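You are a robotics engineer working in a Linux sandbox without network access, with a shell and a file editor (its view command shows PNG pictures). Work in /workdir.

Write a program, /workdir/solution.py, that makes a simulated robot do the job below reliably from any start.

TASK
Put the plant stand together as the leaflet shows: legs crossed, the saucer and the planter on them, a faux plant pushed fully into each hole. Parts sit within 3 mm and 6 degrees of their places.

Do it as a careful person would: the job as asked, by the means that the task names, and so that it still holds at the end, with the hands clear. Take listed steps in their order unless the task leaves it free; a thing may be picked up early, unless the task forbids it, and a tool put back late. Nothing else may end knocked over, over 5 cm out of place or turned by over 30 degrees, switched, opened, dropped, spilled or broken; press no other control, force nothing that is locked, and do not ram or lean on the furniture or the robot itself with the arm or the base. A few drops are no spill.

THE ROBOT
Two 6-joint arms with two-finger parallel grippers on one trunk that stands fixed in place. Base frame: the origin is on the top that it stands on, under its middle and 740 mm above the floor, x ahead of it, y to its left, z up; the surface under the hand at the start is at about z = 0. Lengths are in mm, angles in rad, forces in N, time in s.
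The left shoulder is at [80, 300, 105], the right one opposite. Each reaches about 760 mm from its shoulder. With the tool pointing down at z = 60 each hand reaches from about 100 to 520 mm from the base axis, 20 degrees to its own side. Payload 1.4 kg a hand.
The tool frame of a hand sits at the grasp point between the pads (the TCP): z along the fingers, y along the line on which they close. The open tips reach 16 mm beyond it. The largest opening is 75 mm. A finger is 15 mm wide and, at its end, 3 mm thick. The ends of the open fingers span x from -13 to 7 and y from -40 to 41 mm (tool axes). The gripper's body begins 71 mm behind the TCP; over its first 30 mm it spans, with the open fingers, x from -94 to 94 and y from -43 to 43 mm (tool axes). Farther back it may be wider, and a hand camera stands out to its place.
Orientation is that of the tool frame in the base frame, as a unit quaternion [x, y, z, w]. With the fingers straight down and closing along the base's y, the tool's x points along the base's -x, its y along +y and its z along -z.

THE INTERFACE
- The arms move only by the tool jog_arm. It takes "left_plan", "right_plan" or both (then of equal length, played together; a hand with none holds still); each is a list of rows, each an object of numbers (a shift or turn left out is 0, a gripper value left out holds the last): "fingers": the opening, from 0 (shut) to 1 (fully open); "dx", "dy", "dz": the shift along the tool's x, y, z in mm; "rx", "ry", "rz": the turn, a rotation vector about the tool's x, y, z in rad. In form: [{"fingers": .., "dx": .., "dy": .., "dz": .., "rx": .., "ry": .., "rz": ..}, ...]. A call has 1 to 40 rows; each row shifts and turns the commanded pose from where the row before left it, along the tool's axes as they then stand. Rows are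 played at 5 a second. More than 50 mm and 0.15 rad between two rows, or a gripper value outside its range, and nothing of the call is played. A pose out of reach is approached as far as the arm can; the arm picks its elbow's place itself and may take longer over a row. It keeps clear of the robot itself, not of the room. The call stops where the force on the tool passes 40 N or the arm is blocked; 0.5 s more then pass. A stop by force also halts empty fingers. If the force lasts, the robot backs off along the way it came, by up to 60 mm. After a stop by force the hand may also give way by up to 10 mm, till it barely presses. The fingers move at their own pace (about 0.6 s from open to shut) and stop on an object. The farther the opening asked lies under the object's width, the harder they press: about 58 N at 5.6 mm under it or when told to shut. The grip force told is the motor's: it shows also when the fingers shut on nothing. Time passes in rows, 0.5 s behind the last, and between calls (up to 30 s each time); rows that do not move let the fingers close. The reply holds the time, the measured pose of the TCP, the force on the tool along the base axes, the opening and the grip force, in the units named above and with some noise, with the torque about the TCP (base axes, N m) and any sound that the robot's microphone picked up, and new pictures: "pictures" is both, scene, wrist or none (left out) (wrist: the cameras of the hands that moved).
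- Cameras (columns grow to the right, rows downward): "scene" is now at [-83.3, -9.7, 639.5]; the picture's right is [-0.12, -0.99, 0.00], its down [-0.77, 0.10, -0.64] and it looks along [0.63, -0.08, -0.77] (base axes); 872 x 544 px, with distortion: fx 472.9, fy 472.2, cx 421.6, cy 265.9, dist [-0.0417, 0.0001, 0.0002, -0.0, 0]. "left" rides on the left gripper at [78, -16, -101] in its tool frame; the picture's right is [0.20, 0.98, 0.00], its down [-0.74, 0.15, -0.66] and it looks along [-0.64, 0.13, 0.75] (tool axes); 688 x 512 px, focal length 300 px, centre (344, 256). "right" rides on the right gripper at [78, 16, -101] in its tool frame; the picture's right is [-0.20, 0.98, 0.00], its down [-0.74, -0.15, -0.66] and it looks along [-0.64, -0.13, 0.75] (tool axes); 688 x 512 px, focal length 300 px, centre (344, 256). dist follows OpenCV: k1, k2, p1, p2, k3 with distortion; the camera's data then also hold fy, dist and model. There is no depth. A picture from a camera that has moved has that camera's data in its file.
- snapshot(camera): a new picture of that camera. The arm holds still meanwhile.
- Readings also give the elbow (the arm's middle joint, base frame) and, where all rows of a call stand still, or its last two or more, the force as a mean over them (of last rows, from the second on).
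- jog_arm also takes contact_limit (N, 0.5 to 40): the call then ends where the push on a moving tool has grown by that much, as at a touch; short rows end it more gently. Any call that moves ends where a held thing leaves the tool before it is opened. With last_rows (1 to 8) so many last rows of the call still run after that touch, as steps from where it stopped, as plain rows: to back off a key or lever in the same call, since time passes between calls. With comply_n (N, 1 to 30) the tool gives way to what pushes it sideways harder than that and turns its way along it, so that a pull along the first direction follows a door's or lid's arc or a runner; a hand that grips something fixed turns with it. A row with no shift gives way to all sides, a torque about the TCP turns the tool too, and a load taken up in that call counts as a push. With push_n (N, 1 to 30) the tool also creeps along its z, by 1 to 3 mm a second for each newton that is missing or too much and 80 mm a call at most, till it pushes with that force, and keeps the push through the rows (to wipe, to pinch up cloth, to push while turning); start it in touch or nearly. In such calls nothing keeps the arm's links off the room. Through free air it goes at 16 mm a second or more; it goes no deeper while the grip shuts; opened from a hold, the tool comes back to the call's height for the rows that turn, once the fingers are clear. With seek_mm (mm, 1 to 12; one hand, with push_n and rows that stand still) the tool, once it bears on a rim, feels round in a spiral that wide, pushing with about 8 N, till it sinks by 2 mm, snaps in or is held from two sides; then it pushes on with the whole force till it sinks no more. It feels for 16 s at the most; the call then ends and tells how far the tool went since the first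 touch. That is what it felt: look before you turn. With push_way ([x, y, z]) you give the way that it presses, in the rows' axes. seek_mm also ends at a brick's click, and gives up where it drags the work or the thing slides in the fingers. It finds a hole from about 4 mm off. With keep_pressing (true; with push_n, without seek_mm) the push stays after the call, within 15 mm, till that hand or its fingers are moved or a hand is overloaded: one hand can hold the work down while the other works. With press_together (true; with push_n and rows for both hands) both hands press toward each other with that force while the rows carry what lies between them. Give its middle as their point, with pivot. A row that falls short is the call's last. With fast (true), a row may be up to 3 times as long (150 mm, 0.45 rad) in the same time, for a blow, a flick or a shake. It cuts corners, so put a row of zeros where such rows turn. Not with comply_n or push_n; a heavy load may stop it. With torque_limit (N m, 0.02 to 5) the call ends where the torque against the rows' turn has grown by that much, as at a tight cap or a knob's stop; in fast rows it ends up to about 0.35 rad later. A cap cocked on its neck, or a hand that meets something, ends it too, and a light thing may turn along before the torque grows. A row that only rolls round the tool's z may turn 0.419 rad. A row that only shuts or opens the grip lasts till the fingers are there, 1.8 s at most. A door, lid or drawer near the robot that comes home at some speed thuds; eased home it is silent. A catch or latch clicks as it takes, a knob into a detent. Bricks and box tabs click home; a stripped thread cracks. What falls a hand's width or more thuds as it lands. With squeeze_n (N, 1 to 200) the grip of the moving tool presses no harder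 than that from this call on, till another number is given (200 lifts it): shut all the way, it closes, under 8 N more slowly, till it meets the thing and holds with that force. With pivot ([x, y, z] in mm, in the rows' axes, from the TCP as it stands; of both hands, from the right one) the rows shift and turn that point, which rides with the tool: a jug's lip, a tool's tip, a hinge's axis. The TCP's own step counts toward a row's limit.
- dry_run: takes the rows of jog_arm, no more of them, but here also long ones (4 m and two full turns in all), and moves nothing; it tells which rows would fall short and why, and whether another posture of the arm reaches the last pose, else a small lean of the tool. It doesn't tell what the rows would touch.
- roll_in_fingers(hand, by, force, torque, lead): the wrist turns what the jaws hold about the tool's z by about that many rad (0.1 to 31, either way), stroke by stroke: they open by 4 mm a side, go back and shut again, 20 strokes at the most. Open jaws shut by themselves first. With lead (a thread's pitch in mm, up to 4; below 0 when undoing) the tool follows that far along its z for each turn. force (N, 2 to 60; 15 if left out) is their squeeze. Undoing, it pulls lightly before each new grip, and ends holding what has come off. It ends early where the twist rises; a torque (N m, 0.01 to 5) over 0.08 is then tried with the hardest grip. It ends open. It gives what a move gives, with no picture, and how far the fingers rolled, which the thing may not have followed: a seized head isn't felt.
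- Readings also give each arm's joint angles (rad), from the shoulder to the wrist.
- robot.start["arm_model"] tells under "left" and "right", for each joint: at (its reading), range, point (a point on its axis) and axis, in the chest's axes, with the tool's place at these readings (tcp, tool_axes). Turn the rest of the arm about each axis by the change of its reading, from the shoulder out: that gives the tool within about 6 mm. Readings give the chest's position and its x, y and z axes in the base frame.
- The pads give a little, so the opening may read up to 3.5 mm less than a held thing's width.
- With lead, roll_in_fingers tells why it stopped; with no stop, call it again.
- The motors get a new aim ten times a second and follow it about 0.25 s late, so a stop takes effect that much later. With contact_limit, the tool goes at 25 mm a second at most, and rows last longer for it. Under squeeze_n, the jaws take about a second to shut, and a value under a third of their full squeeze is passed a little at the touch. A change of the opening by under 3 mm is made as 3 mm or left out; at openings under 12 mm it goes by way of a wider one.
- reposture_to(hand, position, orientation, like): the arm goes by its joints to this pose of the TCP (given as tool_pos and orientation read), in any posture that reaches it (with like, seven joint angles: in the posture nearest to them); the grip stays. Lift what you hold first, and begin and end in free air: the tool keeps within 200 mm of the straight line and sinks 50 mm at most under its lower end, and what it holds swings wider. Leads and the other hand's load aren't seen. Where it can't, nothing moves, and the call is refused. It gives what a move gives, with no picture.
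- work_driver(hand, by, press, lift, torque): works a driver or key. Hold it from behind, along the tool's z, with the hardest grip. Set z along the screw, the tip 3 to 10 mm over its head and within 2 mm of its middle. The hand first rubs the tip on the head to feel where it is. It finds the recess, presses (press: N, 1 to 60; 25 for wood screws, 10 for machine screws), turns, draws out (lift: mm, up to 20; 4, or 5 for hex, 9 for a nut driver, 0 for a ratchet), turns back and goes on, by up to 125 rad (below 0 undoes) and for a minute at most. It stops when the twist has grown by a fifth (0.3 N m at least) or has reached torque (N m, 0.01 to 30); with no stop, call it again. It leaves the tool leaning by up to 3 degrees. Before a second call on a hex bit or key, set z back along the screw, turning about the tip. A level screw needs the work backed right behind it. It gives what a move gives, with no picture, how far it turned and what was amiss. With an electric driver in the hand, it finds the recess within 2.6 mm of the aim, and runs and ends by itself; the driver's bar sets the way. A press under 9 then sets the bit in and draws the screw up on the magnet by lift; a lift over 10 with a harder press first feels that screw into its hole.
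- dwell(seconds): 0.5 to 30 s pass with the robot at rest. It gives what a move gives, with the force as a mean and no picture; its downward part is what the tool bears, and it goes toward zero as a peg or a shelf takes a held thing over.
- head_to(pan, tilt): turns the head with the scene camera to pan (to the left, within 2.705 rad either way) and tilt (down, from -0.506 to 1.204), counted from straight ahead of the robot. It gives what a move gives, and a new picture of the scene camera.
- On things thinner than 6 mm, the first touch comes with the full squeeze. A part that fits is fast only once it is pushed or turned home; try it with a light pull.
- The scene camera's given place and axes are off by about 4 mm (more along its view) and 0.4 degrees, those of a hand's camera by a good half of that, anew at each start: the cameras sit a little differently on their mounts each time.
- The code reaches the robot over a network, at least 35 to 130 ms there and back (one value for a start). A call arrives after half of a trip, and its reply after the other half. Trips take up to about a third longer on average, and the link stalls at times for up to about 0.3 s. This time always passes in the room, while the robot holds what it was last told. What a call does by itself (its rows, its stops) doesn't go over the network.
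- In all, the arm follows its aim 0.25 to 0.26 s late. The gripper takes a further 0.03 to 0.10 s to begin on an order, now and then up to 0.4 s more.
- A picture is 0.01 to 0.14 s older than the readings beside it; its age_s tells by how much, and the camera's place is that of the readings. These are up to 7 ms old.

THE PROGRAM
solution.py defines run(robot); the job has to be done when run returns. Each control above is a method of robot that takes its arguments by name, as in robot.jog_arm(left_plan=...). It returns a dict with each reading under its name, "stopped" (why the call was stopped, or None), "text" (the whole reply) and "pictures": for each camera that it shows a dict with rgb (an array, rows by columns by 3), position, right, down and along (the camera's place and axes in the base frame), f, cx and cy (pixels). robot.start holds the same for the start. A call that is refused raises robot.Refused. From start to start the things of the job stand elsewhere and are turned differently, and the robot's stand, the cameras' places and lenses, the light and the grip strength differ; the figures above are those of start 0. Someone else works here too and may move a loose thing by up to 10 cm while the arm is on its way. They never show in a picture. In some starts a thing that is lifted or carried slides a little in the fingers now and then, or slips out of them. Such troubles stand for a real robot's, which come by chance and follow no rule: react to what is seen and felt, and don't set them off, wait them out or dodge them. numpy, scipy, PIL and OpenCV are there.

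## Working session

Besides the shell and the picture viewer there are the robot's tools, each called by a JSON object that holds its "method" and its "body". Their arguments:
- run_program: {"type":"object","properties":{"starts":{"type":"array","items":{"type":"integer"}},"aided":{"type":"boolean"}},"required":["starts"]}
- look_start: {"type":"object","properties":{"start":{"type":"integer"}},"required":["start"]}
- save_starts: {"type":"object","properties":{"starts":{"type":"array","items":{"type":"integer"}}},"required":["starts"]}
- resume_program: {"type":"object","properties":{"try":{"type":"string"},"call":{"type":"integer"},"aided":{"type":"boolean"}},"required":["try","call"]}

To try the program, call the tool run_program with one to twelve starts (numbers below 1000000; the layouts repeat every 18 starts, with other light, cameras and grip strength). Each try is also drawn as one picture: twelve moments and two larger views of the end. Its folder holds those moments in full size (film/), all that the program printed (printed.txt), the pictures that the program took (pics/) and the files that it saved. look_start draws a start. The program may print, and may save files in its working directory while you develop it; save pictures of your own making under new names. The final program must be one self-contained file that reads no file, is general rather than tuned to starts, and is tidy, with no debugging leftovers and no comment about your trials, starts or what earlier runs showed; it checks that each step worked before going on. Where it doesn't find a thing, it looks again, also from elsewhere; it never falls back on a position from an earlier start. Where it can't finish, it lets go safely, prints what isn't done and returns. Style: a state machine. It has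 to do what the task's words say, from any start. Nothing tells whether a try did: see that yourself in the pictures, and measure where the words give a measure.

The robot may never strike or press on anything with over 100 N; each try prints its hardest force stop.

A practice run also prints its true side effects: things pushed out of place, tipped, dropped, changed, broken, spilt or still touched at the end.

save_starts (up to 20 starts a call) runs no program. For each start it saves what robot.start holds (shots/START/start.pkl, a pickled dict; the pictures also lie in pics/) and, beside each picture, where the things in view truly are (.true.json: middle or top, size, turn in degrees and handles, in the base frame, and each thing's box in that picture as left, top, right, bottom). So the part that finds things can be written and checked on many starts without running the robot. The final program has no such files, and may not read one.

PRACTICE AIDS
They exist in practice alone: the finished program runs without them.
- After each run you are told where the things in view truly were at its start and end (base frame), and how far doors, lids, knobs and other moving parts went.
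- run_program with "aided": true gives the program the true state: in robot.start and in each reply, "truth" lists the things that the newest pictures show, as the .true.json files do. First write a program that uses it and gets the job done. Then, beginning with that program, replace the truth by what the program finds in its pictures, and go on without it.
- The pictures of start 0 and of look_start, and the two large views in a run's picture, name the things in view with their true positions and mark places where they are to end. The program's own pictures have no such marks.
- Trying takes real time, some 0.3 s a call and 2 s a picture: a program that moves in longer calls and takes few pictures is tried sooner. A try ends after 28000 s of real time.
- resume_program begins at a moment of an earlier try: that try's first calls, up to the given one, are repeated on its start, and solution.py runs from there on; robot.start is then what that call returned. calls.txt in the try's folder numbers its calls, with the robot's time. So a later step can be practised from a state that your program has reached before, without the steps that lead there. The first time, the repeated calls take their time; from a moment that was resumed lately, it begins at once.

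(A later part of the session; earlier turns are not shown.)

```bash
cd /workdir; cat src/f_things.py src/g_paths.py
```

```text
# ---------------------------------------------------------------- things

def pinches(point, closing, leans, depth=0.0):
    """Tool poses that close on a point along the y axis of closing, leaning about that axis."""
    return shift(*point) @ closing @ turn(1, -np.asarray(leans) * DEG) @ DOWN @ shift(z=-depth)


def core(corners):
    """Points spread over a convex piece, a little under its surface."""
    middle, size = (corners.max(0) + corners.min(0)) / 2, np.ptp(corners, axis=0)
    return middle + (Hull(corners).skin(np.median(size) / 5 + 8) - middle) * np.maximum(1 - 7 / size, 0)


class Kind:
    """What is known of one kind of part, in its own frame, whose z axis is upright when in place.

    solids: the room it takes. shapes: (corners, colour, roughness) of each convex piece as seen.
    holds: (tool poses, width, opening, cost) for each way to hold it.
    folds: how many turns about z leave it the same. tilts: how it may lie, in degrees about x.
    squeeze: the grip it takes. entry: how far above its place it has to be lined up.
    rise: how far above its place it is clear of the stand.
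    """

    def __init__(self, name, solids, shapes, holds, folds, tilts, squeeze, entry, rise):
        self.name, self.solids, self.shapes, self.tilts = name, solids, shapes, tilts
        self.squeeze, self.entry, self.rise = squeeze, entry, rise
        self.turns = turn(2, np.arange(folds) * 2 * np.pi / folds)
        self.grasps = np.concatenate([poses for poses, *_ in holds])
        self.widths, self.openings, self.costs = (
            np.concatenate([np.broadcast_to(hold[i], len(hold[0])) for hold in holds]) for i in (1, 2, 3))
        self.skin = np.concatenate([solid.skin(7) for solid in solids])
        self.middle = Z * self.skin[:, 2].max() / 2
        self.samples = []
        for colour in dict.fromkeys(colour for _, colour, _ in shapes if colour != 'soil'):
            pieces = [corners for corners, own, _ in shapes if own == colour]
            points = np.concatenate([[P.mean(0)] if colour == 'hole' else core(P) for P in pieces])
            self.samples.append((colour, points, 0.6 if self.samples else 1.0))

    def at(self, T):
        return [(solid, T) for solid in self.solids]


def leg_frame(name, neck):
    posts = [box((s * 61.5, s * 77.5), (-8, 8), (0, 125)) for s in (1, -1)]
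    bars = [box((s * 8.3, s * 61.5), (-8, 8), (40.3, 65.2)) for s in (1, -1)] + [box((-8.3, 8.3), (-8, 8), neck)]
    bevelled = [np.array([corner - np.sign(corner - post.corners.mean(0)) * (1.5 - 1.35 * axis)
                          for corner in post.corners for axis in np.eye(3)]) for post in posts]
    shapes = [(corners, 'wood', 0.2) for corners in bevelled + [bar.corners for bar in bars]]
    holds = [(pinches((69.5, 0, 108), turn(2, k * np.pi / 2), AROUND, 3), 16, 40, 0.3 * (k % 2)) for k in range(4)]
    return Kind(name, posts + bars, shapes, holds, 2, (0, 90, -90, 180), 200, 25, 90)


def rim_holds(radius, floor, width, angles):
    """Pinches on a rim, with the fingers' tips just above the floor inside it."""
    return [(turn(2, a * DEG) @ pinches((radius, 0, floor + 2 + 6.5 * np.sin(abs(lean) * DEG)),
                                        turn(2, side * np.pi / 2), [lean], 15.4), width, 22, abs(lean) / 100)
            for a in angles for side in (1, -1) for lean in range(-20, 51, 10)]


def plant(name, bulk, head, roughness, tilts, holds):
    stalk = [Ring(0, 3, 0, 22), Ring(0, 5.9, 22, 32)]
    shapes = [(circles(head, 36), name, roughness), (circles([(2.4, 0), (3, 1), (3, 22)], 24), 'stem', 0.15),
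              (stalk[1].corners, 'stem', 0.3)]
    return Kind(name, stalk + [Hull(circles(bulk, 16))], shapes, holds, 36, tilts, 20, 22, 45)


AROUND = np.arange(-170, 181, 10)
HOLES = circles([(27.5, 68.7)], 3)
CACTUS_BODY = [(9, 32), (13, 36), (14.9, 42), (14.9, 80), (14.2, 85), (12, 91), (7, 95.7)]

NOTCHED = leg_frame('notched leg frame', (40.3, 52.5))
CROSSING = leg_frame('crossing leg frame', (53, 65.2))
SAUCER = Kind('saucer', [Ring(0, 60, 0, 3.5), Ring(56.7, 60, 0, 16)],
              [(circles([(58, 0), (60, 3), (60, 15.2), (59, 16)], 72), 'gold', 0.2)],
              rim_holds(58.3, 3.5, 4, [0]), 72, (0,), 200, 60, 75)
PLANTER = Kind('planter', [Ring(0, 54, 0, 68.7), Ring(50.5, 55, 40, 82)],
               [(circles([(52.6, 0), (54.9, 66), (54.9, 81), (54.3, 82)], 72), 'white', 0.3)]
               + [(hole + circles([(6.6, 0)], 24), 'hole', 0.1) for hole in HOLES]
               + [(circles([(50.5, 82)], 72), 'soil', 0.3)],
               rim_holds(52.7, 68.7, 4, range(0, 120, 10)), 3, (0, 90), 200, 12.5, 72)
CACTUS = plant('cactus', CACTUS_BODY, CACTUS_BODY, 0.5, (90,),
               [(pinches((0, 0, z), shift(), AROUND, 8), 29, 48, abs(AROUND) / 60) for z in (60, 78)])
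SUCCULENT = plant('succulent', [(6, 31), (21, 36), (17, 46), (10, 54), (4, 57)],
                  [(6, 33), (18.5, 38), (16.8, 46), (9, 54), (4, 56)], 1.8, (0, 70, 100, 125, 150, 170),
                  [(pinches((0, 0, 39), shift(), AROUND, 4), 42, 62, abs(AROUND) / 60)])


class Thing:
    """A part and where it is: in the world, or in the tool frame of the arm that holds it."""

    def __init__(self, kind, T, goal=None):
        self.kind, self.T, self.goal = kind, T, goal
        self.done = False


def fixtures(base):
    """The table, the board with its blocks, the leaflet, the wall and the head's pole."""
    leaflet = Hull([(x, y, z) for y in (-30, 520) for x, z in ((164, TABLE), (352, 270), (380, 270), (380, TABLE))])
    board = [box((-900, 900), (-1200, 1200), (-300, TABLE)), box((-150, 150), (-300, 300), (-100, 0)),
             box((-101, -75), (-301, -99), (-50, 25)), leaflet]
    board += [box((x - 12, x + 12), (-217, -183), (-50, 11)) for x in (-9.5, 129.5)]
    robot = [box((-500, 1200), (-900, -555), (-100, 900)), Ring(0, 30, -50, 700), Ring(0, 55, -50, 30)]
    return [(solid, shift()) for solid in board] + [(solid, base @ shift(10)) for solid in robot]
# ---------------------------------------------------------------- paths

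EFFORT = np.array([450.0, 400, 350, 200, 150, 90])
MARGIN = 14.0


def line(A, B, pitch=8.0):
    """Poses along the straight way from A to B."""
    x = gap(A, B)
    count = int(max(norm(x[3:]), 150 * norm(x[:3])) / pitch) + 1
    return np.array([nudge(A, x * (k + 1) / count) for k in range(count)])


class Mover(Rig):
    """Moves the arms clear of everything that is known."""

    def __init__(self, robot, base, reply):
        super().__init__(robot, base, reply)
        self.fixtures, self.things = fixtures(base), []
        self.random = np.random.default_rng(0)

    def other(self, arm):
        return self.arms[arm is self.arms[0]]

    def holder(self, thing):
        return next((arm for arm in self.arms if arm.held is thing), None)

    def where(self, thing):
        arm = self.holder(thing)
        return arm.T @ thing.T if arm else thing.T

    def obstacles(self, arm, ignore=()):
        """All that an arm must keep clear of."""
        bodies = self.fixtures + [(LIMBS[0][1], arm.model.root)]
        for thing in self.things:
            if thing is not arm.held and thing not in ignore and thing.T is not None:
                bodies = bodies + thing.kind.at(self.where(thing))
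        return bodies + ([] if self.other(arm) in ignore else arm_bodies(self.other(arm)))

    def clearance(self, arm, Q, bodies, width=None, load=None):
        """How near the arm, with the points of a load on its tool, comes to anything in each posture."""
        frames = arm.model.frames(Q)
        skin = hand_skin(arm.hand, arm.width if width is None else width)
        hand = apply(frames[6], skin if load is None else np.r_[skin, load])
        limbs = np.concatenate([apply(frames[i], P) for i, P in LIMB_SKINS], 1)
        upper_arm = [(solid, shift()) for i, solid in LIMBS if i == 1]
        return np.min([distance(bodies, hand).min(1), distance(bodies, limbs).min(1),
                       distance(upper_arm, apply(inv(frames[1]) @ frames[6], skin[::3]), 45.0).min(1) - 20], 0)

    def room(self, arm, Q, bodies):
        """The clearance of the arm as it is now, with what it holds."""
        load = apply(arm.held.T, arm.held.kind.skin) if arm.held else None
        return self.clearance(arm, Q, bodies, load=load)

    def detours(self, arm, goal, count):
        """Random postures above and beside the direct way to a goal."""
        normal = lambda size: self.random.normal(0, size, count)
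        share = self.random.uniform(-0.3, 1.3, (count, 1)).clip(0, 1)
        T = arm.model.tool(arm.q + share * (goal - arm.q))
        loose = arm.held is None or arm.held.kind not in (PLANTER, SAUCER)
        offset = shift(normal(70), normal(70), abs(normal(110)))
        Q = arm.model.solve(offset @ pose(None, T[:, :3, 3]) @ turn(2, normal(0.4)) @ pose(T[:, :3, :3])
                            @ turn(1, normal(0.5 if loose else 0.1)))
        return Q[joint_room(Q) > 0.03]

    def route(self, arm, goal):
        """Postures that lead to a goal posture: a lazily checked roadmap."""
        bodies = self.obstacles(arm)
        ends = self.room(arm, np.array([arm.q, goal]), bodies)
        for count in (0, 150, 600, 2000):
            via = self.detours(arm, goal, count) if count else np.zeros((0, 6))
            via = via[self.room(arm, via, bodies) > MARGIN][:count // 10] if len(via) else via
            nodes = np.r_[[arm.q, goal], via]
            lengths, checked = norm((nodes[:, None] - nodes) * EFFORT) + 40, set()
            for _ in range(250):
                way, previous = [1], dijkstra(lengths, indices=0, return_predecessors=True)[1]
                while way[0] > 0:
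                    way.insert(0, previous[way[0]])
                if way[0] < 0:
                    break
                for i, j in zip(way, way[1:]):
                    if (i, j) not in checked:
                        Q = np.linspace(nodes[i], nodes[j], int(lengths[i, j] / 12))
                        needed = np.min([end - 1.5 + norm((Q - q) * EFFORT) / 8 for end, q in zip(ends, nodes)], 0)
                        if (self.room(arm, Q, bodies) < np.minimum(needed, MARGIN)).any():
                            lengths[i, j] = lengths[j, i] = np.inf
                            break
                        checked.add((i, j))
                else:
                    return nodes[way[1:]]
        raise Trouble(f'no free way for the {arm.hand} arm')

    def travel(self, arm, goal):
        self.follow({arm: self.route(arm, goal)}, 25 if arm.held else 35)

    def glide(self, arm, goal, pace=12):
        """Move the tool straight to a pose."""
        Q = arm.model.solve(line(arm.T, goal))
        if np.isnan(Q).any():
            raise Trouble(f'the {arm.hand} arm cannot go straight there')
        self.follow({arm: Q.clip(LOW, HIGH)}, pace)

    def rest(self, arm):
        """Raise the arm and draw it back, out of the way."""
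        goal = np.array([0.1 * SIDE[arm.hand], -0.45, -0.1, -0.25, 0, 0])
        if norm((arm.q - goal) * EFFORT) > 40:
            self.travel(arm, goal)

    def viewpoint(self, arm, target, span=(170, 300), elevation=(30, 75), score=None, count=3000):
        """A posture from which the hand's camera has a free view of a point, or None."""
        uniform = lambda *limits: self.random.uniform(*limits, count)
        around, high, far = uniform(-np.pi, np.pi), uniform(*elevation) * DEG, uniform(*span)
        camera = (shift(*target) @ turn(2, around) @ turn(1, high - np.pi / 2) @ shift(z=far) @ DOWN
                  @ turn(2, uniform(-np.pi, np.pi)) @ turn(0, -uniform(0.1, 0.4)) @ turn(1, uniform(-0.2, 0.2)))
        Q = arm.model.solve(camera @ inv(arm.model.mount), 3)
        cost = norm((Q - arm.q) * EFFORT) / 400 + far / 100 + (score(camera) if score else 0)
        order = [k for k in np.argsort(cost) if joint_room(Q[k]) > 0.08]
        bodies = self.obstacles(arm)
        for batch in np.array_split(order, len(order) // 40 + 1) if order else ():
            for k in batch[self.room(arm, Q[batch], bodies) > MARGIN + 4]:
                if not hidden(bodies[len(self.fixtures):], camera[k, :3, 3], np.array([target]), 35)[0]:
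                    return Q[k]
        return None
```

```bash
cd /workdir; cat src/h_find.py src/j_eyes.py src/k_grasps.py
```

```text
# ---------------------------------------------------------------- finding parts

INLAYS = ('hole', 'soil')
CELL = 5.0
SPACE = [np.arange(*limits, CELL) for limits in ((-400, 260), (-560, 500), (-5, 220))]


def ramp(x, low, high):
    return np.clip((x - low) / (high - low), 0, 1)


def likeness(colour, tints):
    """How much tints, which count from the board's own, look like a colour: 0 to 1."""
    red, blue, light = np.moveaxis(tints, -1, 0)
    lime = -red - blue
    return {'wood': lambda: ramp(red, 0.2, 0.29) * ramp(lime, 0.22, 0.12) * ramp(light, -0.1, -0.4),
            'gold': lambda: ramp(lime, 0.14, 0.28) * ramp(red, 0.02, 0.08),
            'white': lambda: ramp(red, 0.03, 0.07) * ramp(blue, -0.22, -0.16) * ramp(light, -0.9, -0.65),
            'hole': lambda: ramp(light, -0.4, -0.9),
            'soil': lambda: ramp(blue, -0.15, -0.22) * ramp(lime, 0.2, 0.14),
            'cactus': lambda: ramp(lime, 0.3, 0.45) * ramp(red, -0.1, -0.2),
            'succulent': lambda: ramp(lime, 0.1, 0.2) * ramp(red, 0.1, 0.04) * ramp(red, -0.28, -0.18) * ramp(blue, -0.44, -0.36),
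            'stem': lambda: ramp(lime, 0.18, 0.32) * ramp(red, 0.16, 0.09) * ramp(red, -0.22, -0.14)}[colour]()


def read(image, uv):
    """An image's values between its pixels."""
    return cv2.remap(image, uv.reshape(len(uv), -1, 2).astype(np.float32), None, cv2.INTER_LINEAR,
                     borderMode=cv2.BORDER_REPLICATE).reshape(uv.shape[:-1] + image.shape[2:])


def outline(kind, T, view, bodies):
    """The visible outline of a part: points, their pixels, outward normals and shape numbers."""
    found, polygons = [], []
    for k, (corners, colour, _) in enumerate(kind.shapes):
        P = apply(T, corners)
        if apply(inv(view.T), P)[:, 2].min() < 15:
            continue
        uv = view.project(P)
        order = cv2.convexHull(uv.astype(np.float32), returnPoints=False).ravel()
        following = np.roll(order, -1)
        sides = uv[following] - uv[order]
        normals, lengths = unit(sides)[:, ::-1] * [1, -1], np.cumsum(norm(sides))
        along = np.arange(1, lengths[-1], np.clip(lengths[-1] / 40, 2, 6 + lengths[-1] / 400))
        i = np.searchsorted(lengths, along)
        share = ((lengths[i] - along) / norm(sides)[i])[:, None]
        found.append(np.c_[share * P[order[i]] + (1 - share) * P[following[i]], normals[i], 0 * along + k])
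        if colour not in INLAYS:
            polygons.append((k, normals, (normals * uv[order]).sum(1)))
    found = np.concatenate(found + [np.zeros((0, 6))])
    P, normals, shapes = found[:, :3], found[:, 3:5], found[:, 5].astype(int)
    uv, inlaid = view.project(P), np.array([colour in INLAYS for _, colour, _ in kind.shapes])[shapes]
    keep = view.inside(uv, 5)
    for k, sides, limits in polygons:
        keep &= inlaid | (shapes == k) | ((uv + 2.5 * normals) @ sides.T > limits).any(1)
    keep[inlaid] &= ~hidden(kind.at(T), view.T[:3, 3], P[inlaid] + T[:3, 2] * 0.1)
    keep[keep] = ~hidden(bodies, view.T[:3, 3], P[keep])
    return P[keep], uv[keep], normals[keep], shapes[keep]


def colour_edges(view, colour, uv, normals, reach):
    """How far along each normal a colour ends, and how clearly."""
    steps = np.arange(-reach - 3, reach + 3.1, 0.5)
    line = uv[:, None] + steps[:, None] * normals[:, None]
    tangents = normals[:, None, ::-1] * [1, -1]
    rgb = sum(read(view.smooth, line + s * tangents) for s in (-1, 0, 1)) / 3
    like = likeness(colour, read(view.tints, line))
    slope = norm(rgb[:, 2:] - rgb[:, :-2])
    middle = slope[:, 5:-5]
    inner, outer = (like[:, :-12] + like[:, 2:-10]) / 2, (like[:, 12:] + like[:, 10:-2]) / 2
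    clear = inner * (1 - 0.8 * outer) * middle / (middle + 6) * (middle >= slope[:, 4:-6]) * (middle >= slope[:, 6:-4])
    k = np.argmax(clear * middle**0.25 * (1 - 0.6 * (steps[6:-6] / (reach + 0.5))**2), 1)
    rows = np.arange(len(k))
    a, b, c = (slope[rows, k + i] for i in (4, 5, 6))
    return steps[k + 6] + np.clip(0.25 * (a - c) / np.minimum(a - 2 * b + c, -1e-9), -0.5, 0.5), clear[rows, k]


class Guess:
    """A part's pose T, and how far it may be off as a nudge in the axes of a pivot."""

    def __init__(self, kind, T, pivot, doubt):
        self.kind, self.pivot, self.doubt = kind, pivot, doubt
        self.local, self.x = inv(pivot) @ T, np.zeros(6)
        self.match, self.visible, self.covariance = 0.0, 0, np.diag(doubt**2)

    @property
    def T(self):
        return self.pivot @ nudge(np.eye(4), self.x) @ self.local

    def blur(self, point):
        """How far off a point of the part may still be, on the level."""
        J = (self.pivot[:3, :3] @ np.c_[np.cross(np.eye(3), apply(self.local, point)).T, np.eye(3)])[:2]
        return np.sqrt(np.trace(J @ self.covariance @ J.T))


def resting(kind, T, mm=8.0, degrees=10.0):
    """The guess that a part is about where it was, on the same support."""
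    steady = tilt(T) < 5 * DEG
    return Guess(kind, T, shift(*apply(T, kind.middle)),
                 spread([0.4, 0.4, degrees] if steady else [3, 3, degrees], [mm, mm, 0.7 if steady else 2]))


def fit_parts(views, guesses, others=(), reaches=(8, 5, 3, 2, 1, 0.7)):
    """Fit the guesses' outlines to the views, whose poses may give a little too.

    reaches: how far to search in each round, in mm. Each guess learns the share of its visible
    outline that matches, and how well it is known. Returns the views' nudges.
    """
    doubts = np.concatenate([item.doubt for item in (*guesses, *views)])
    x = np.r_[np.concatenate([guess.x for guess in guesses]), np.zeros(6 * len(views))]
    starts = [view.T for view in views]
    for reach in reaches:
        rows, errors, scales, weights, owners = [np.zeros((0, len(x)))], [[]], [[]], [[]], [[]]
        for (i, guess), (j, view) in product(enumerate(guesses), enumerate(views, len(guesses))):
            rest = [body for other in guesses if other is not guess for body in other.kind.at(other.T)]
            P, uv, normals, shapes = outline(guess.kind, guess.T, view, [*view.robot, *others, *rest])
            for k in np.unique(shapes):
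                (_, colour, roughness), own = guess.kind.shapes[k], shapes == k
                slope = np.stack([((view.project(P[own] + 0.1 * axis) - uv[own]) * normals[own]).sum(1) * 10
                                  for axis in np.eye(3)], 1)
                size = np.median(norm(slope))
                offset, clear = colour_edges(view, colour, uv[own], normals[own],
                                             np.ceil(np.clip((reach + 1.5 * roughness) * size, 2, 40)))
                J, R = np.zeros((own.sum(), len(x))), guess.pivot[:3, :3]
                J[:, 6 * i:6 * i + 6] = np.c_[np.cross(P[own] - apply(guess.pivot, guess.x[3:]), slope) @ R, slope @ R]
                J[:, 6 * j:6 * j + 6] = -np.c_[np.cross(P[own] - view.T[:3, 3], slope), slope]
                rows.append(J)
                errors.append(offset)
                scales.append(0 * offset + np.hypot(0.5, size * np.hypot(roughness, reach / 4)))
                weights.append(ramp(clear, 0.05, 0.4))
                owners.append(0 * offset + i)
        J, error, scale, weight, owner = map(np.concatenate, (rows, errors, scales, weights, owners))
        step = np.zeros(len(x))
        for _ in range(6):
            W = J.T * 0.3 * weight / scale**2 / (1 + ((error - J @ step) / (2 * scale))**2)**2
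            information = W @ J + np.diag(doubts**-2.0)
            step = np.linalg.solve(information, W @ error - x / doubts**2)
        x = x + step
        for item, part in zip(guesses, x.reshape(-1, 6)):
            item.x = part
        for view, start, part in zip(views, starts, x.reshape(-1, 6)[len(guesses):]):
            view.T = nudge(start, part)
    matched = (weight > 0.3) & (abs(error - J @ step) < 2 * scale)
    covariance = np.linalg.inv(information)
    for i, guess in enumerate(guesses):
        guess.visible, guess.covariance = (owner == i).sum(), covariance[6 * i:6 * i + 6, 6 * i:6 * i + 6]
        guess.match = matched[owner == i].sum() / (guess.visible + 10)
    for view, start in zip(views, starts):
        view.T = start
    return x.reshape(-1, 6)[len(guesses):]


class Evidence:
    """For each cell of the space over the table: the share of views that show a colour there."""

    def __init__(self, views, bodies):
        self.views, self.sights, self.shares = views, [], {}
        cells = np.stack(np.meshgrid(*SPACE, indexing='ij'), -1).astype(np.float32)
        self.count = np.full(cells.shape[:3], 0.7, np.float32)
        for view in views:
            ground = on_plane(view.rays(view.pixels(8)), view.T, 1.0)
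            masked = hidden([*view.robot, *bodies], view.T[:3, 3], ground.reshape(-1, 3)).reshape(ground.shape[:2])
            masked = cv2.dilate((masked | (norm(ground) > 700)).astype(np.uint8), np.ones((2, 2)))
            uv = view.project(cells).astype(np.float32)
            seen = view.inside(uv)
            u, v = (uv[seen] / 8).astype(int).T
            seen[seen] = masked[v, u] == 0
            self.sights.append((seen, np.rint(uv[seen]).astype(np.int16)))
            self.count += seen

    def share(self, colour):
        if colour not in self.shares:
            total = np.zeros_like(self.count)
            for view, (seen, uv) in zip(self.views, self.sights):
                total[seen] += cv2.blur(likeness(colour, view.tints), (3, 3))[uv[:, 1], uv[:, 0]]
            self.shares[colour] = np.pad(total / self.count, ((22, 22), (22, 22), (0, 0)))
        return self.shares[colour]

    def candidates(self, kind, support, count):
        """The likeliest poses of a part that lies on a given height."""
        found, (nx, ny, nz) = [], self.count.shape
        for angle, yaw in product(kind.tilts, range(0, 360, 8)):
            if angle in (0, 180) and yaw >= 360 / len(kind.turns):
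                continue
            T = turn(2, yaw * DEG) @ turn(0, angle * DEG) @ shift(*-kind.middle)
            T[2, 3] += support - apply(T, kind.skin)[:, 2].min()
            score = 0
            for colour, points, weight in kind.samples:
                cells = np.rint((apply(T, points) - [0, 0, SPACE[2][0]]) / CELL).astype(int) + [22, 22, 0]
                share = self.share(colour)
                score = score + weight / len(cells) * sum(share[i:i + nx, j:j + ny, min(k, nz - 1)] for i, j, k in cells)
            for _ in range(3):
                i, j = np.unravel_index(np.argmax(score), score.shape)
                found.append((score[i, j], shift(SPACE[0][i], SPACE[1][j]) @ T))
                score[max(i - 6, 0):i + 7, max(j - 6, 0):j + 7] = 0
        best, probe = [], kind.skin[::len(kind.skin) // 20]
        for score, T in sorted(found, key=lambda item: -item[0]):
            if len(best) < count and all(distance(kind.at(other), apply(T, probe)).max() > 9 for other in best):
                best.append(T)
        return best


def search(kind, evidence, support, others):
    """The best fitting guess for a part that lies on a given height and not inside others."""
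    guesses = []
    for T in evidence.candidates(kind, support, 12):
        if len(guesses) < 4 and np.mean(distance(others, apply(T, kind.skin)) < 1) < 0.25:
            guesses.append(Guess(kind, T, shift(*apply(T, kind.middle)), spread(12, 6)))
            fit_parts(evidence.views, guesses[-1:], others, (8, 6, 4, 3, 2, 1))
    return max(guesses, key=lambda guess: guess.match, default=None)


# ---------------------------------------------------------------- looking

# Spots on the board that each hand looks at to begin with.
SIGHTS = {'left': [(70, 230), (-90, 210), (0, 100), (0, 0), (90, 20), (-80, 40), (20, -110), (40, 170)],
          'right': [(60, -200), (-130, -290), (-150, -170), (-80, -60), (0, 0), (100, -60), (-20, -240), (-110, -220)]}


def place_board(picture):
    """The robot's base in the board's frame, from a picture of the scene camera."""
    view = View('scene', picture)
    given = view.T
    view.T = inv(find_board(view)) @ given
    found = locate_on_grid(view, spread([0.4, 0.4, 1.5], [10, 10, 4]))
    if found:
        view.T = found[0]
        view.T[:2, 3] += cell_shift([view])
    return view.T @ inv(given)


class Looker(Mover):
    """Takes pictures and tells from where."""

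    def shoot(self, arms, scene=False):
        """Views from some hands, and from the head, posed as the robot's model has it."""
        plans = {f'{arm.hand}_plan': [{}] for arm in arms}
        pictures = {}
        if arms:
            self.take(self.robot.jog_arm(**plans, pictures='wrist'))
            pictures.update(self.reply['pictures'])
        if scene:
            pictures.update(self.robot.snapshot(camera='scene')['pictures'])
        views = [View(name, pictures[name]) for name in [arm.hand for arm in arms] + ['scene'] * scene]
        for view, arm in zip(views, [*arms, None]):
            view.T = arm.T @ arm.model.mount if arm else self.base @ view.T
            view.robot = [body for other in self.arms for body in arm_bodies(other)
                          if other is not arm or body[0] is not CAMERA_CASE]
        return views

    def look(self, arms, scene=False):
        """Views posed by the board's grid. Each one also refines its arm's calibration."""
        views = self.shoot(arms, scene)
        for view, arm in zip(views, [*arms, None]):
            found = locate_on_grid(view, spread(1, 4) if arm else spread(0.6, 5))
            if found and arm:
                arm.model.samples.append((arm.read, arm.sent, *found))
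                arm.model.fit()
                view.T = arm.T @ arm.model.mount
            elif found:
                view.T = found[0]
            view.located = bool(found)
        return views

    def calibrate(self, arm):
        """Look at the board from many postures, well above all things, and learn the arm from that."""
        model, shots = arm.model, []
        unknown = (box((-330, 200), (-500, 420), (-50, 150)), shift())
        self.fixtures.append(unknown)
        for spot in SIGHTS[arm.hand]:
            unlike = lambda T: sum(1.5 * np.exp(-((T[:, :3, :3] - view.T[:3, :3])**2).sum((1, 2))) for view, *_ in shots)
            goal = self.viewpoint(arm, np.r_[spot, 0.0], (250, 400), (35, 80), unlike)
            if goal is not None:
                self.travel(arm, goal)
                shots.append((*self.shoot([arm]), arm.read, arm.sent))
        self.fixtures.pop()
        model.mount = fit_mount(arm.hand, [view for view, *_ in shots])
        camera = lambda read, sent: model.tool(model.posture(read, sent)) @ model.mount
        located = []
        for view, read, sent in shots:
            view.T = camera(read, sent)
            found = locate_on_grid(view, spread(5, 20))
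            if found:
                model.samples.append((read, sent, *found))
                located.append(view)
        if len(located) < 4:
            raise Trouble(f'the {arm.hand} hand does not see the board')
        model.fit(wrapped=True)
        for view, (read, sent, T, _) in zip(located, model.samples):
            T[:2, 3] += GRID * np.round((camera(read, sent) - T)[:2, 3] / GRID)
            view.T = T
        cells = cell_shift(located)
        for view in located:
            view.T[:2, 3] += cells
        model.adopt(model.x + np.r_[0, 0, 0, cells, np.zeros(49)])
        model.fit()
        for view, read, sent in shots:
            view.T = view.T if view in located else camera(read, sent)
            view.robot = [body for body in arm_bodies(arm, model.posture(read, sent)) if body[0] is not CAMERA_CASE]
            view.robot += arm_bodies(self.other(arm))
        return [view for view, *_ in shots]

    def rise(self):
        """Lift both hands from where they start, which may be close above a part."""
        paths = {}
        for arm in self.arms:
            x, y, z = arm.T[:3, 3]
            paths[arm] = arm.model.solve(np.array([tool_pose((x, y, z + up), heading(self.base), lean)
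                                                   for up, lean in ((20, 0), (60, 0.25), (110, 0.45))]))
        self.follow(paths, 20)
        for arm in self.arms:
            self.anchor(arm)
# ---------------------------------------------------------------- grasps

def raised(T, height):
    return shift(z=height) @ T


class Chooser(Looker):
    """Chooses how to hold a part."""

    def grasp_costs(self, arm, thing, T, rise, openings):
        """The cost of each grasp, in each of the part's like turns, with the part at T.

        The hand has to come and go along the vertical, by rise. What can't be done costs infinity.
        """
        kind = thing.kind
        tools = T @ kind.turns @ kind.grasps[:, None]
        costs = np.zeros(tools.shape[:2])
        around = self.obstacles(arm, (thing, self.other(arm)))
        for height in (0, rise, 0.5 * rise, 0.2 * rise):
            for opening in np.unique(openings):
                live = np.isfinite(costs) & (openings == opening)[:, None]
                Q = arm.model.solve(raised(tools[live], height), 3)
                cost, good = np.full(len(Q), np.inf), joint_room(Q) > 0.05
                if good.any():
                    room = self.clearance(arm, Q[good], around, opening)
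                    own = distance(kind.at(T), apply(raised(tools[live][good], height), hand_skin(arm.hand, opening)), 5.0)
                    cramp = np.exp(-joint_room(Q[good]) / 0.1) + 2 * np.exp(-room / 4)
                    cost[good] = np.where((room > 1.5) & (own.min(1) > 1), cramp, np.inf)
                costs[live] = np.maximum(costs[live], cost)
        return costs
```

```bash
cd /workdir/dev; cat lib.py x1.py s1.py v5.py v4.py; ls ../runs | tail -20
```

```text
import glob,pickle,sys,time,json,os
for f in sorted(glob.glob('/workdir/src/[a-x]_*.py')): exec(compile(open(f).read(),f,'exec'))
np.set_printoptions(precision=2,suppress=True,linewidth=170)
def save(a,n='a'): cv2.imwrite(f'/workdir/pics/{n}.png',np.ascontiguousarray(a[...,::-1]) if a.ndim==3 else a)
def truth(n):
    D={}
    for f in sorted(glob.glob(f'/workdir/shots/{n}/pics/*.true.json')):
        for t in json.load(open(f))['things']: D[(t['name'],tuple(t['centre']))]=t
    return list(D.values())
SOLIDS=[s for _,s in LIMBS]+[s for s,_ in hand_bodies('left',10)]
def unpack(d):
    v=View.__new__(View); v.__dict__.update(d); v.size=np.array(v.rgb.shape[1::-1]); v.robot=[(SOLIDS[i],T) for i,T in d['robot']]; return v
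def crop(v,P,r,size=300,im=None):
    u,w=v.project(np.array([P],float))[0]; k=r*v.f[0]/apply(inv(v.T),P)[2]; s=size/2/k*(1 if v.camera=='scene' else -1)
    M=np.array([[s,0,size/2-s*u],[0,s,size/2-s*w]]); return cv2.warpAffine(v.rgb if im is None else im,M,(size,size),flags=cv2.INTER_CUBIC),M
def grid(ims,cols):
    ims=list(ims)+[0*ims[0]]*(-len(ims)%cols); return np.vstack([np.hstack(ims[i:i+cols]) for i in range(0,len(ims),cols)])
KINDS={'notched leg frame':(NOTCHED,62.5),'crossing leg frame':(CROSSING,62.5),'gilt saucer':(SAUCER,8),'white planter':(PLANTER,41),'faux cactus':(CACTUS,49),'faux succulent':(SUCCULENT,28.5)}
def from_truth(t,mat):
    kind,h=KINDS[t['name']]; c=np.array(t['centre'])-[mat[0],mat[1],6]
    T=shift(*c)@turn(2,(t['yaw']+(90 if kind is PLANTER else 0))*DEG)@turn(0,t['tilt']*DEG)@shift(z=-h)
    if not t['tilt'] and T[2,3]<3: T[2,3]=0 if T[2,3]>-3 else -6
    return Thing(kind,T)
def survey(n,run='020'):
    D=pickle.load(open(f'/workdir/runs/{run}_start{n}/survey.pkl','rb')); T=D['truth']; T=T['things'] if isinstance(T,dict) else T
    mat=[t for t in T if 'board' in t['name']][0]['centre']
    return [unpack(d) for d in D['views']],[from_truth(t,mat) for t in T if t['name'] in KINDS],D['base']
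STARTS=[0,2,3,4,5,6,7,8,9,10,12,13]
def prepare(V):
    ref={}
    for v in V:
        C=v.colours(0.8); m=board_pixels(v,5); v.tints=C; v.smooth=cv2.GaussianBlur(v.rgb.astype(np.float32),(0,0),.6)
        v.doubt=spread(.05,.3)
        if m.sum()>1000: ref.setdefault(v.camera,[]).append(np.median(C[m],0))
    for v in V: v.tints=(v.tints-np.r_[np.median(ref[v.camera],0)[:2],np.percentile(v.tints[::4,::4,2],75)]).astype(np.float32)
def show(v,guesses,P,r,size=300,others=()):
    im,M=crop(v,P,r,size); f=lambda p:tuple(int(round(x*16)) for x in M@[*p,1])
    for g in guesses:
        rest=[b for o in guesses if o is not g for b in o.kind.at(o.T)]
        Q,uv,n,sh=outline(g.kind,g.T,v,[*v.robot,*rest,*others])
        for k in np.unique(sh):
            o,c=colour_edges(v,g.kind.shapes[k][1],uv[sh==k],n[sh==k],3)
            for p,nn,oo,cc in zip(uv[sh==k],n[sh==k],o,c): cv2.circle(im,f(p),14,(255,0,0) if cc<.15 else (255,255,0) if abs(oo)>1 else (0,0,255),-1,cv2.LINE_AA,4)
    return im
def err(kind,A,B):
    d=apply(B,kind.middle)-apply(A,kind.middle); return np.r_[d,wrap(heading(B)-heading(A),2*np.pi/len(kind.turns))/DEG*(len(kind.turns)<4),np.arccos(np.clip(A[:3,2]@B[:3,2],-1,1))/DEG]
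import pickle,time
np.set_printoptions(precision=2,suppress=True,linewidth=170)
SOLIDS=[s for _,s in LIMBS]+[s for s,_ in hand_bodies('left',10)]
def pack(v): return dict(camera=v.camera,rgb=v.rgb,T=v.T,f=v.f,c=v.c,k=v.k,robot=[(SOLIDS.index(s),T) for s,T in v.robot])
KINDS={'notched leg frame':(NOTCHED,62.5),'crossing leg frame':(CROSSING,62.5),'gilt saucer':(SAUCER,8),'white planter':(PLANTER,41),'faux cactus':(CACTUS,49),'faux succulent':(SUCCULENT,28.5)}
def tlist(r):
    t=r['truth']
    return t['things'] if isinstance(t,dict) else t
def from_truth(t,mat):
    kind,h=KINDS[t['name']]; c=np.array(t['centre'])-[mat[0],mat[1],6]
    T=shift(*c)@turn(2,(t['yaw']+(90 if kind is PLANTER else 0))*DEG)@turn(0,t['tilt']*DEG)@shift(z=-h)
    if not t['tilt']: T[2,3]=0 if T[2,3]>-3 else -6
    return Thing(kind,T)
LOG=[]
class W(Chooser):
    def see(self,arms,scene=False,tag=''):
        vs=self.look(arms,scene)
        r=self.robot.jog_arm(left_plan=[{}],pictures='scene')
        LOG.append(dict(tag=tag,views=[pack(v) for v in vs],things=[(t.kind.name,self.where(t)) for t in self.things],truth=tlist(r),tools=[a.T for a in self.arms]))
        pickle.dump(LOG,open('log.pkl','wb'))
        print(tag,[(t['name'].split()[-2 if 'leg' not in t['name'] else 0],*(np.array(t['centre'])-[*self.mat[:2],6]).tolist(),t['yaw'],t['tilt']) for t in tlist(r) if t['name'] in self.names])
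    def choose(self,thing,rise):
        best=(np.inf,)
        for arm in self.arms:
            k=thing.kind
            a=self.grasp_costs(arm,thing,thing.T,50,k.openings); b=self.grasp_costs(arm,thing,thing.goal,rise,k.widths+10)
            tot=a.min(1)+b.min(1)+k.costs; c=np.argmin(tot)
            print(arm.hand,k.name,'feasible',np.isfinite(a).any(1).sum(),np.isfinite(b).any(1).sum(),np.isfinite(tot).sum(),'best',c,tot[c])
            if tot[c]<best[0]: best=(tot[c],arm,c,a[c].argmin(),b[c].argmin())
        return best
    def move(self,thing,rise,entry,push=0):
        k=thing.kind; self.names=[n for n in KINDS if KINDS[n][0] in (k,NOTCHED)]
        cost,arm,c,s,g=self.choose(thing,rise); other=self.other(arm)
        self.rest(other)
        G=thing.T@k.turns[s]@k.grasps[c]; goal=thing.goal@k.turns[g]@k.grasps[c]
        print('grasp',arm.hand,G[:3,3],'z',G[:3,2],'y',G[:3,1],'goal',goal[:3,3],goal[:3,2])
        self.grip(arm,k.openings[c]); self.travel(arm,arm.model.solve(raised(G,50))); self.see([arm],tag='hover')
        self.glide(arm,raised(G,22)); self.settle(arm,raised(G,22),allowed=spread(1.5,[1.5,1.5,4])); self.glide(arm,G)
        print('at grasp',self.settle(arm,G,allowed=spread(1.5,1)) /spread(1,1))
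        before=arm.T
        self.grip(arm,0,k.squeeze); self.play({arm:[]},4); print('width',arm.width,self.reply[arm.hand+'_finger_force'],gap(before,arm.T)/spread(1,1))
        thing.T=inv(arm.T)@thing.T@k.turns[s]; arm.held=thing
        self.glide(arm,raised(arm.T,50)); self.see([arm],tag='lifted'); print('   model',apply(self.where(thing),[0,0,KINDS[self.names[-1]][1]]),arm.width)
        goal=thing.goal@k.turns[g]@inv(thing.T); point=thing.T[:3,3]
        self.travel(arm,arm.model.solve(raised(goal,rise))); self.glide(arm,raised(goal,entry+8))
        q=self.viewpoint(other,apply(thing.goal,[0,0,entry+10]),(150,300),(15,50))
        if q is not None: self.travel(other,q)
        self.see([arm,other],tag='above')
        print('settled',self.settle(arm,raised(goal,entry+6),point,spread(1.5,[.5,.5,3]))/spread(1,1))
        self.see([arm,other],tag='settled'); print('   model',apply(self.where(thing),[0,0,KINDS[self.names[-1]][1]]),arm.width)
        self.glide(arm,raised(goal,-3),6); print('down',gap(thing.goal@k.turns[g],self.where(thing))/spread(1,1),arm.force)
        self.see([arm,other],tag='down')
        if push: self.push(arm,thing,push)
        self.grip(arm,k.widths[c]+12,k.squeeze); arm.held=None; thing.T=thing.goal
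        self.glide(arm,raised(arm.T,rise)); self.see([other],tag='released')
    def push(self,arm,thing,F):
        K=np.array([80,80,80,10,10,10.])*1000
        for f in np.arange(4,F+1,4):
            J=arm.jacobian(thing.T[:3,3]); sent=arm.q+arm.bias+J[3:].T@[0,0,-f]/K
            self.play({arm:rows_through([arm.sent,sent],10)},2)
            print('push',f,(gap(thing.goal,self.where(thing))/spread(1,1))[3:],tilt(self.where(thing))/DEG,self.reply[arm.hand+'_mean force'] if arm.hand+'_mean force' in self.reply else arm.force,arm.width)
        self.play({arm:rows_through([arm.sent,arm.q+arm.bias],10)},2); self.see([arm,self.other(arm)],tag='pushed')
def begin(robot):
    base=place_board(robot.start['pictures']['scene'])
    w=W(robot,base,robot.start); w.rise(); w.names=list(KINDS)
    for a in w.arms: w.rest(a)
    for a in w.arms: w.calibrate(a); w.rest(a)
    T=tlist(robot.jog_arm(left_plan=[{}],pictures='scene')); w.mat=[t for t in T if 'board' in t['name']][0]['centre']
    w.things=[from_truth(t,w.mat) for t in T if t['name'] in KINDS]
    return w,lambda k:[t for t in w.things if t.kind is k]
import pickle,time
def pack(v): return dict(camera=v.camera,rgb=v.rgb,T=v.T,f=v.f,c=v.c,k=v.k,robot=[(SOLIDS.index(s),T) for s,T in v.robot])
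SOLIDS=[s for _,s in LIMBS]+[s for s,_ in hand_bodies('left',10)]
def run(robot):
    base=place_board(robot.start['pictures']['scene'])
    w=Looker(robot,base,robot.start); w.rise(); views=[]
    for a in w.arms: w.rest(a)
    for a in w.arms:
        views+=w.calibrate(a); w.rest(a)
        print(a.hand,len(a.model.samples),'rms',(a.model.fit()/spread(1,1)).std(0).round(2),'base',(a.model.x[:6]/spread(1,1)).round(1))
    views+=w.look([],True)
    r=robot.jog_arm(left_plan=[{}],pictures='scene')
    pickle.dump(dict(truth=r['truth'],views=[pack(v) for v in views],base=base,arms=[(a.model.x,a.model.mount,a.model.samples,a.sent,a.bias,a.band) for a in w.arms]),open('survey.pkl','wb'))
from lib import *
print([(k.name,[(c,len(p)) for c,p,w in k.samples]) for k in (NOTCHED,SAUCER,PLANTER,CACTUS,SUCCULENT)])
sub=eval(sys.argv[1]); ims=[]
for n in eval(sys.argv[2]):
    V,things,base=survey(n); prepare(V); V=[V[i] for i in sub if i<len(V)]; t0=time.time(); fx=fixtures(base)[2:]
    ev=Evidence(V,fx); t1=time.time(); others=list(fx); out=[]
    for kind in (NOTCHED,CROSSING,PLANTER,SAUCER,CACTUS,SUCCULENT,SUCCULENT,SUCCULENT):
        g=search(kind,ev,-3,others)
        if g is None: out.append(f'{kind.name[:4]} none'); continue
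        others+=kind.at(g.T); same=[t for t in things if t.kind.name[-5:]==kind.name[-5:]]
        t=min(same,key=lambda t:norm(err(kind,t.T,g.T)[:3])); e=err(kind,t.T,g.T)
        out.append(f'{kind.name[:4]}{"" if t.kind is kind else "!"} {g.match:.2f} {norm(e[:3]):.1f}mm y{e[3]:.0f} t{abs(tilt(g.T)-tilt(t.T))/DEG:.0f}')
        if kind is SUCCULENT and tilt(t.T)>.1 and g.match>.5:
            c=apply(g.T,kind.middle); vs=sorted(V,key=lambda v:-len(outline(g.kind,g.T,v,v.robot)[0]))[:5]; ims+=[show(v,[g],c,40,250) for v in vs]
    print(n,' | '.join(out),f'{t1-t0:.1f}s {time.time()-t1:.1f}s')
if ims: save(grid(ims,5))
from lib import *
K={k.name:k for k in (NOTCHED,CROSSING,SAUCER,PLANTER,CACTUS,SUCCULENT)}; ims=[]
for n,mat in ((11,(368,3)),(1,(368,103))):
    L=pickle.load(open(f'../runs/019_start{n}/log.pkl','rb'))
    for l in L: l['V']=[unpack(d) for d in l['views']]
    prepare([v for l in L for v in l['V']])
    for l,prev in zip(L[1:],L):
        if l['tag']!='settled': continue
        i=np.argmax([norm(a[1][:3,3]-b[1][:3,3]) for a,b in zip(l['things'],prev['things'])]); kind=K[l['things'][i][0]]
        tool=l['tools'][l['V'][0].camera=='right']; tr=[from_truth(t,mat) for t in l['truth'] if t['name'] in KINDS]
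        near=lambda k,T:min([t.T for t in tr if t.kind is k],key=lambda U:norm(U[:3,3]-T[:3,3]))
        for V in (l['V'][:1],l['V']):
            G=[Guess(kind,l['things'][i][1],tool,spread([4,6,4],[3,1,3]))]
            for j,(name,T) in enumerate(l['things']):
                if j!=i and norm(T[:2,3])<1 and K[name] not in (CACTUS,SUCCULENT): G.append(resting(K[name],T,2,2))
            for v in V: v.doubt=spread(.15,1)
            V[0].doubt=spread(.001,.001); t0=time.time()
            x=fit_parts(V,G,[b for j,(name,T) in enumerate(l['things']) if j!=i and norm(T[:2,3])>1 for b in K[name].at(T)])
            print(n,kind.name[:8],len(V),'moved',G[0].x/spread(1,1),'err',err(kind,near(kind,G[0].T),G[0].T)[:4],'tilt',round(tilt(G[0].T)/DEG,1),'match',round(G[0].match,2),'known',(G[0].known/spread(1,1)).round(1))
        print('      ',[(g.kind.name[:4],err(g.kind,near(g.kind,g.T),g.T)[:4].round(1).tolist(),round(float(g.match),2)) for g in G[1:]],'view',x[1]/spread(1,1))
        for v,d in zip(V,x): v.T=nudge(v.T,d); ims.append(show(v,G,apply(G[0].T,kind.middle*.6),norm(kind.skin-kind.middle).max()*1.1+10,300))
save(grid(ims,5))
017_start5
017_start7
018_start0
018_start4
018_start5
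018_start7
019_start1
019_start11
020_start0
020_start10
020_start12
020_start13
020_start2
020_start3
020_start4
020_start5
020_start6
020_start7
020_start8
020_start9
```

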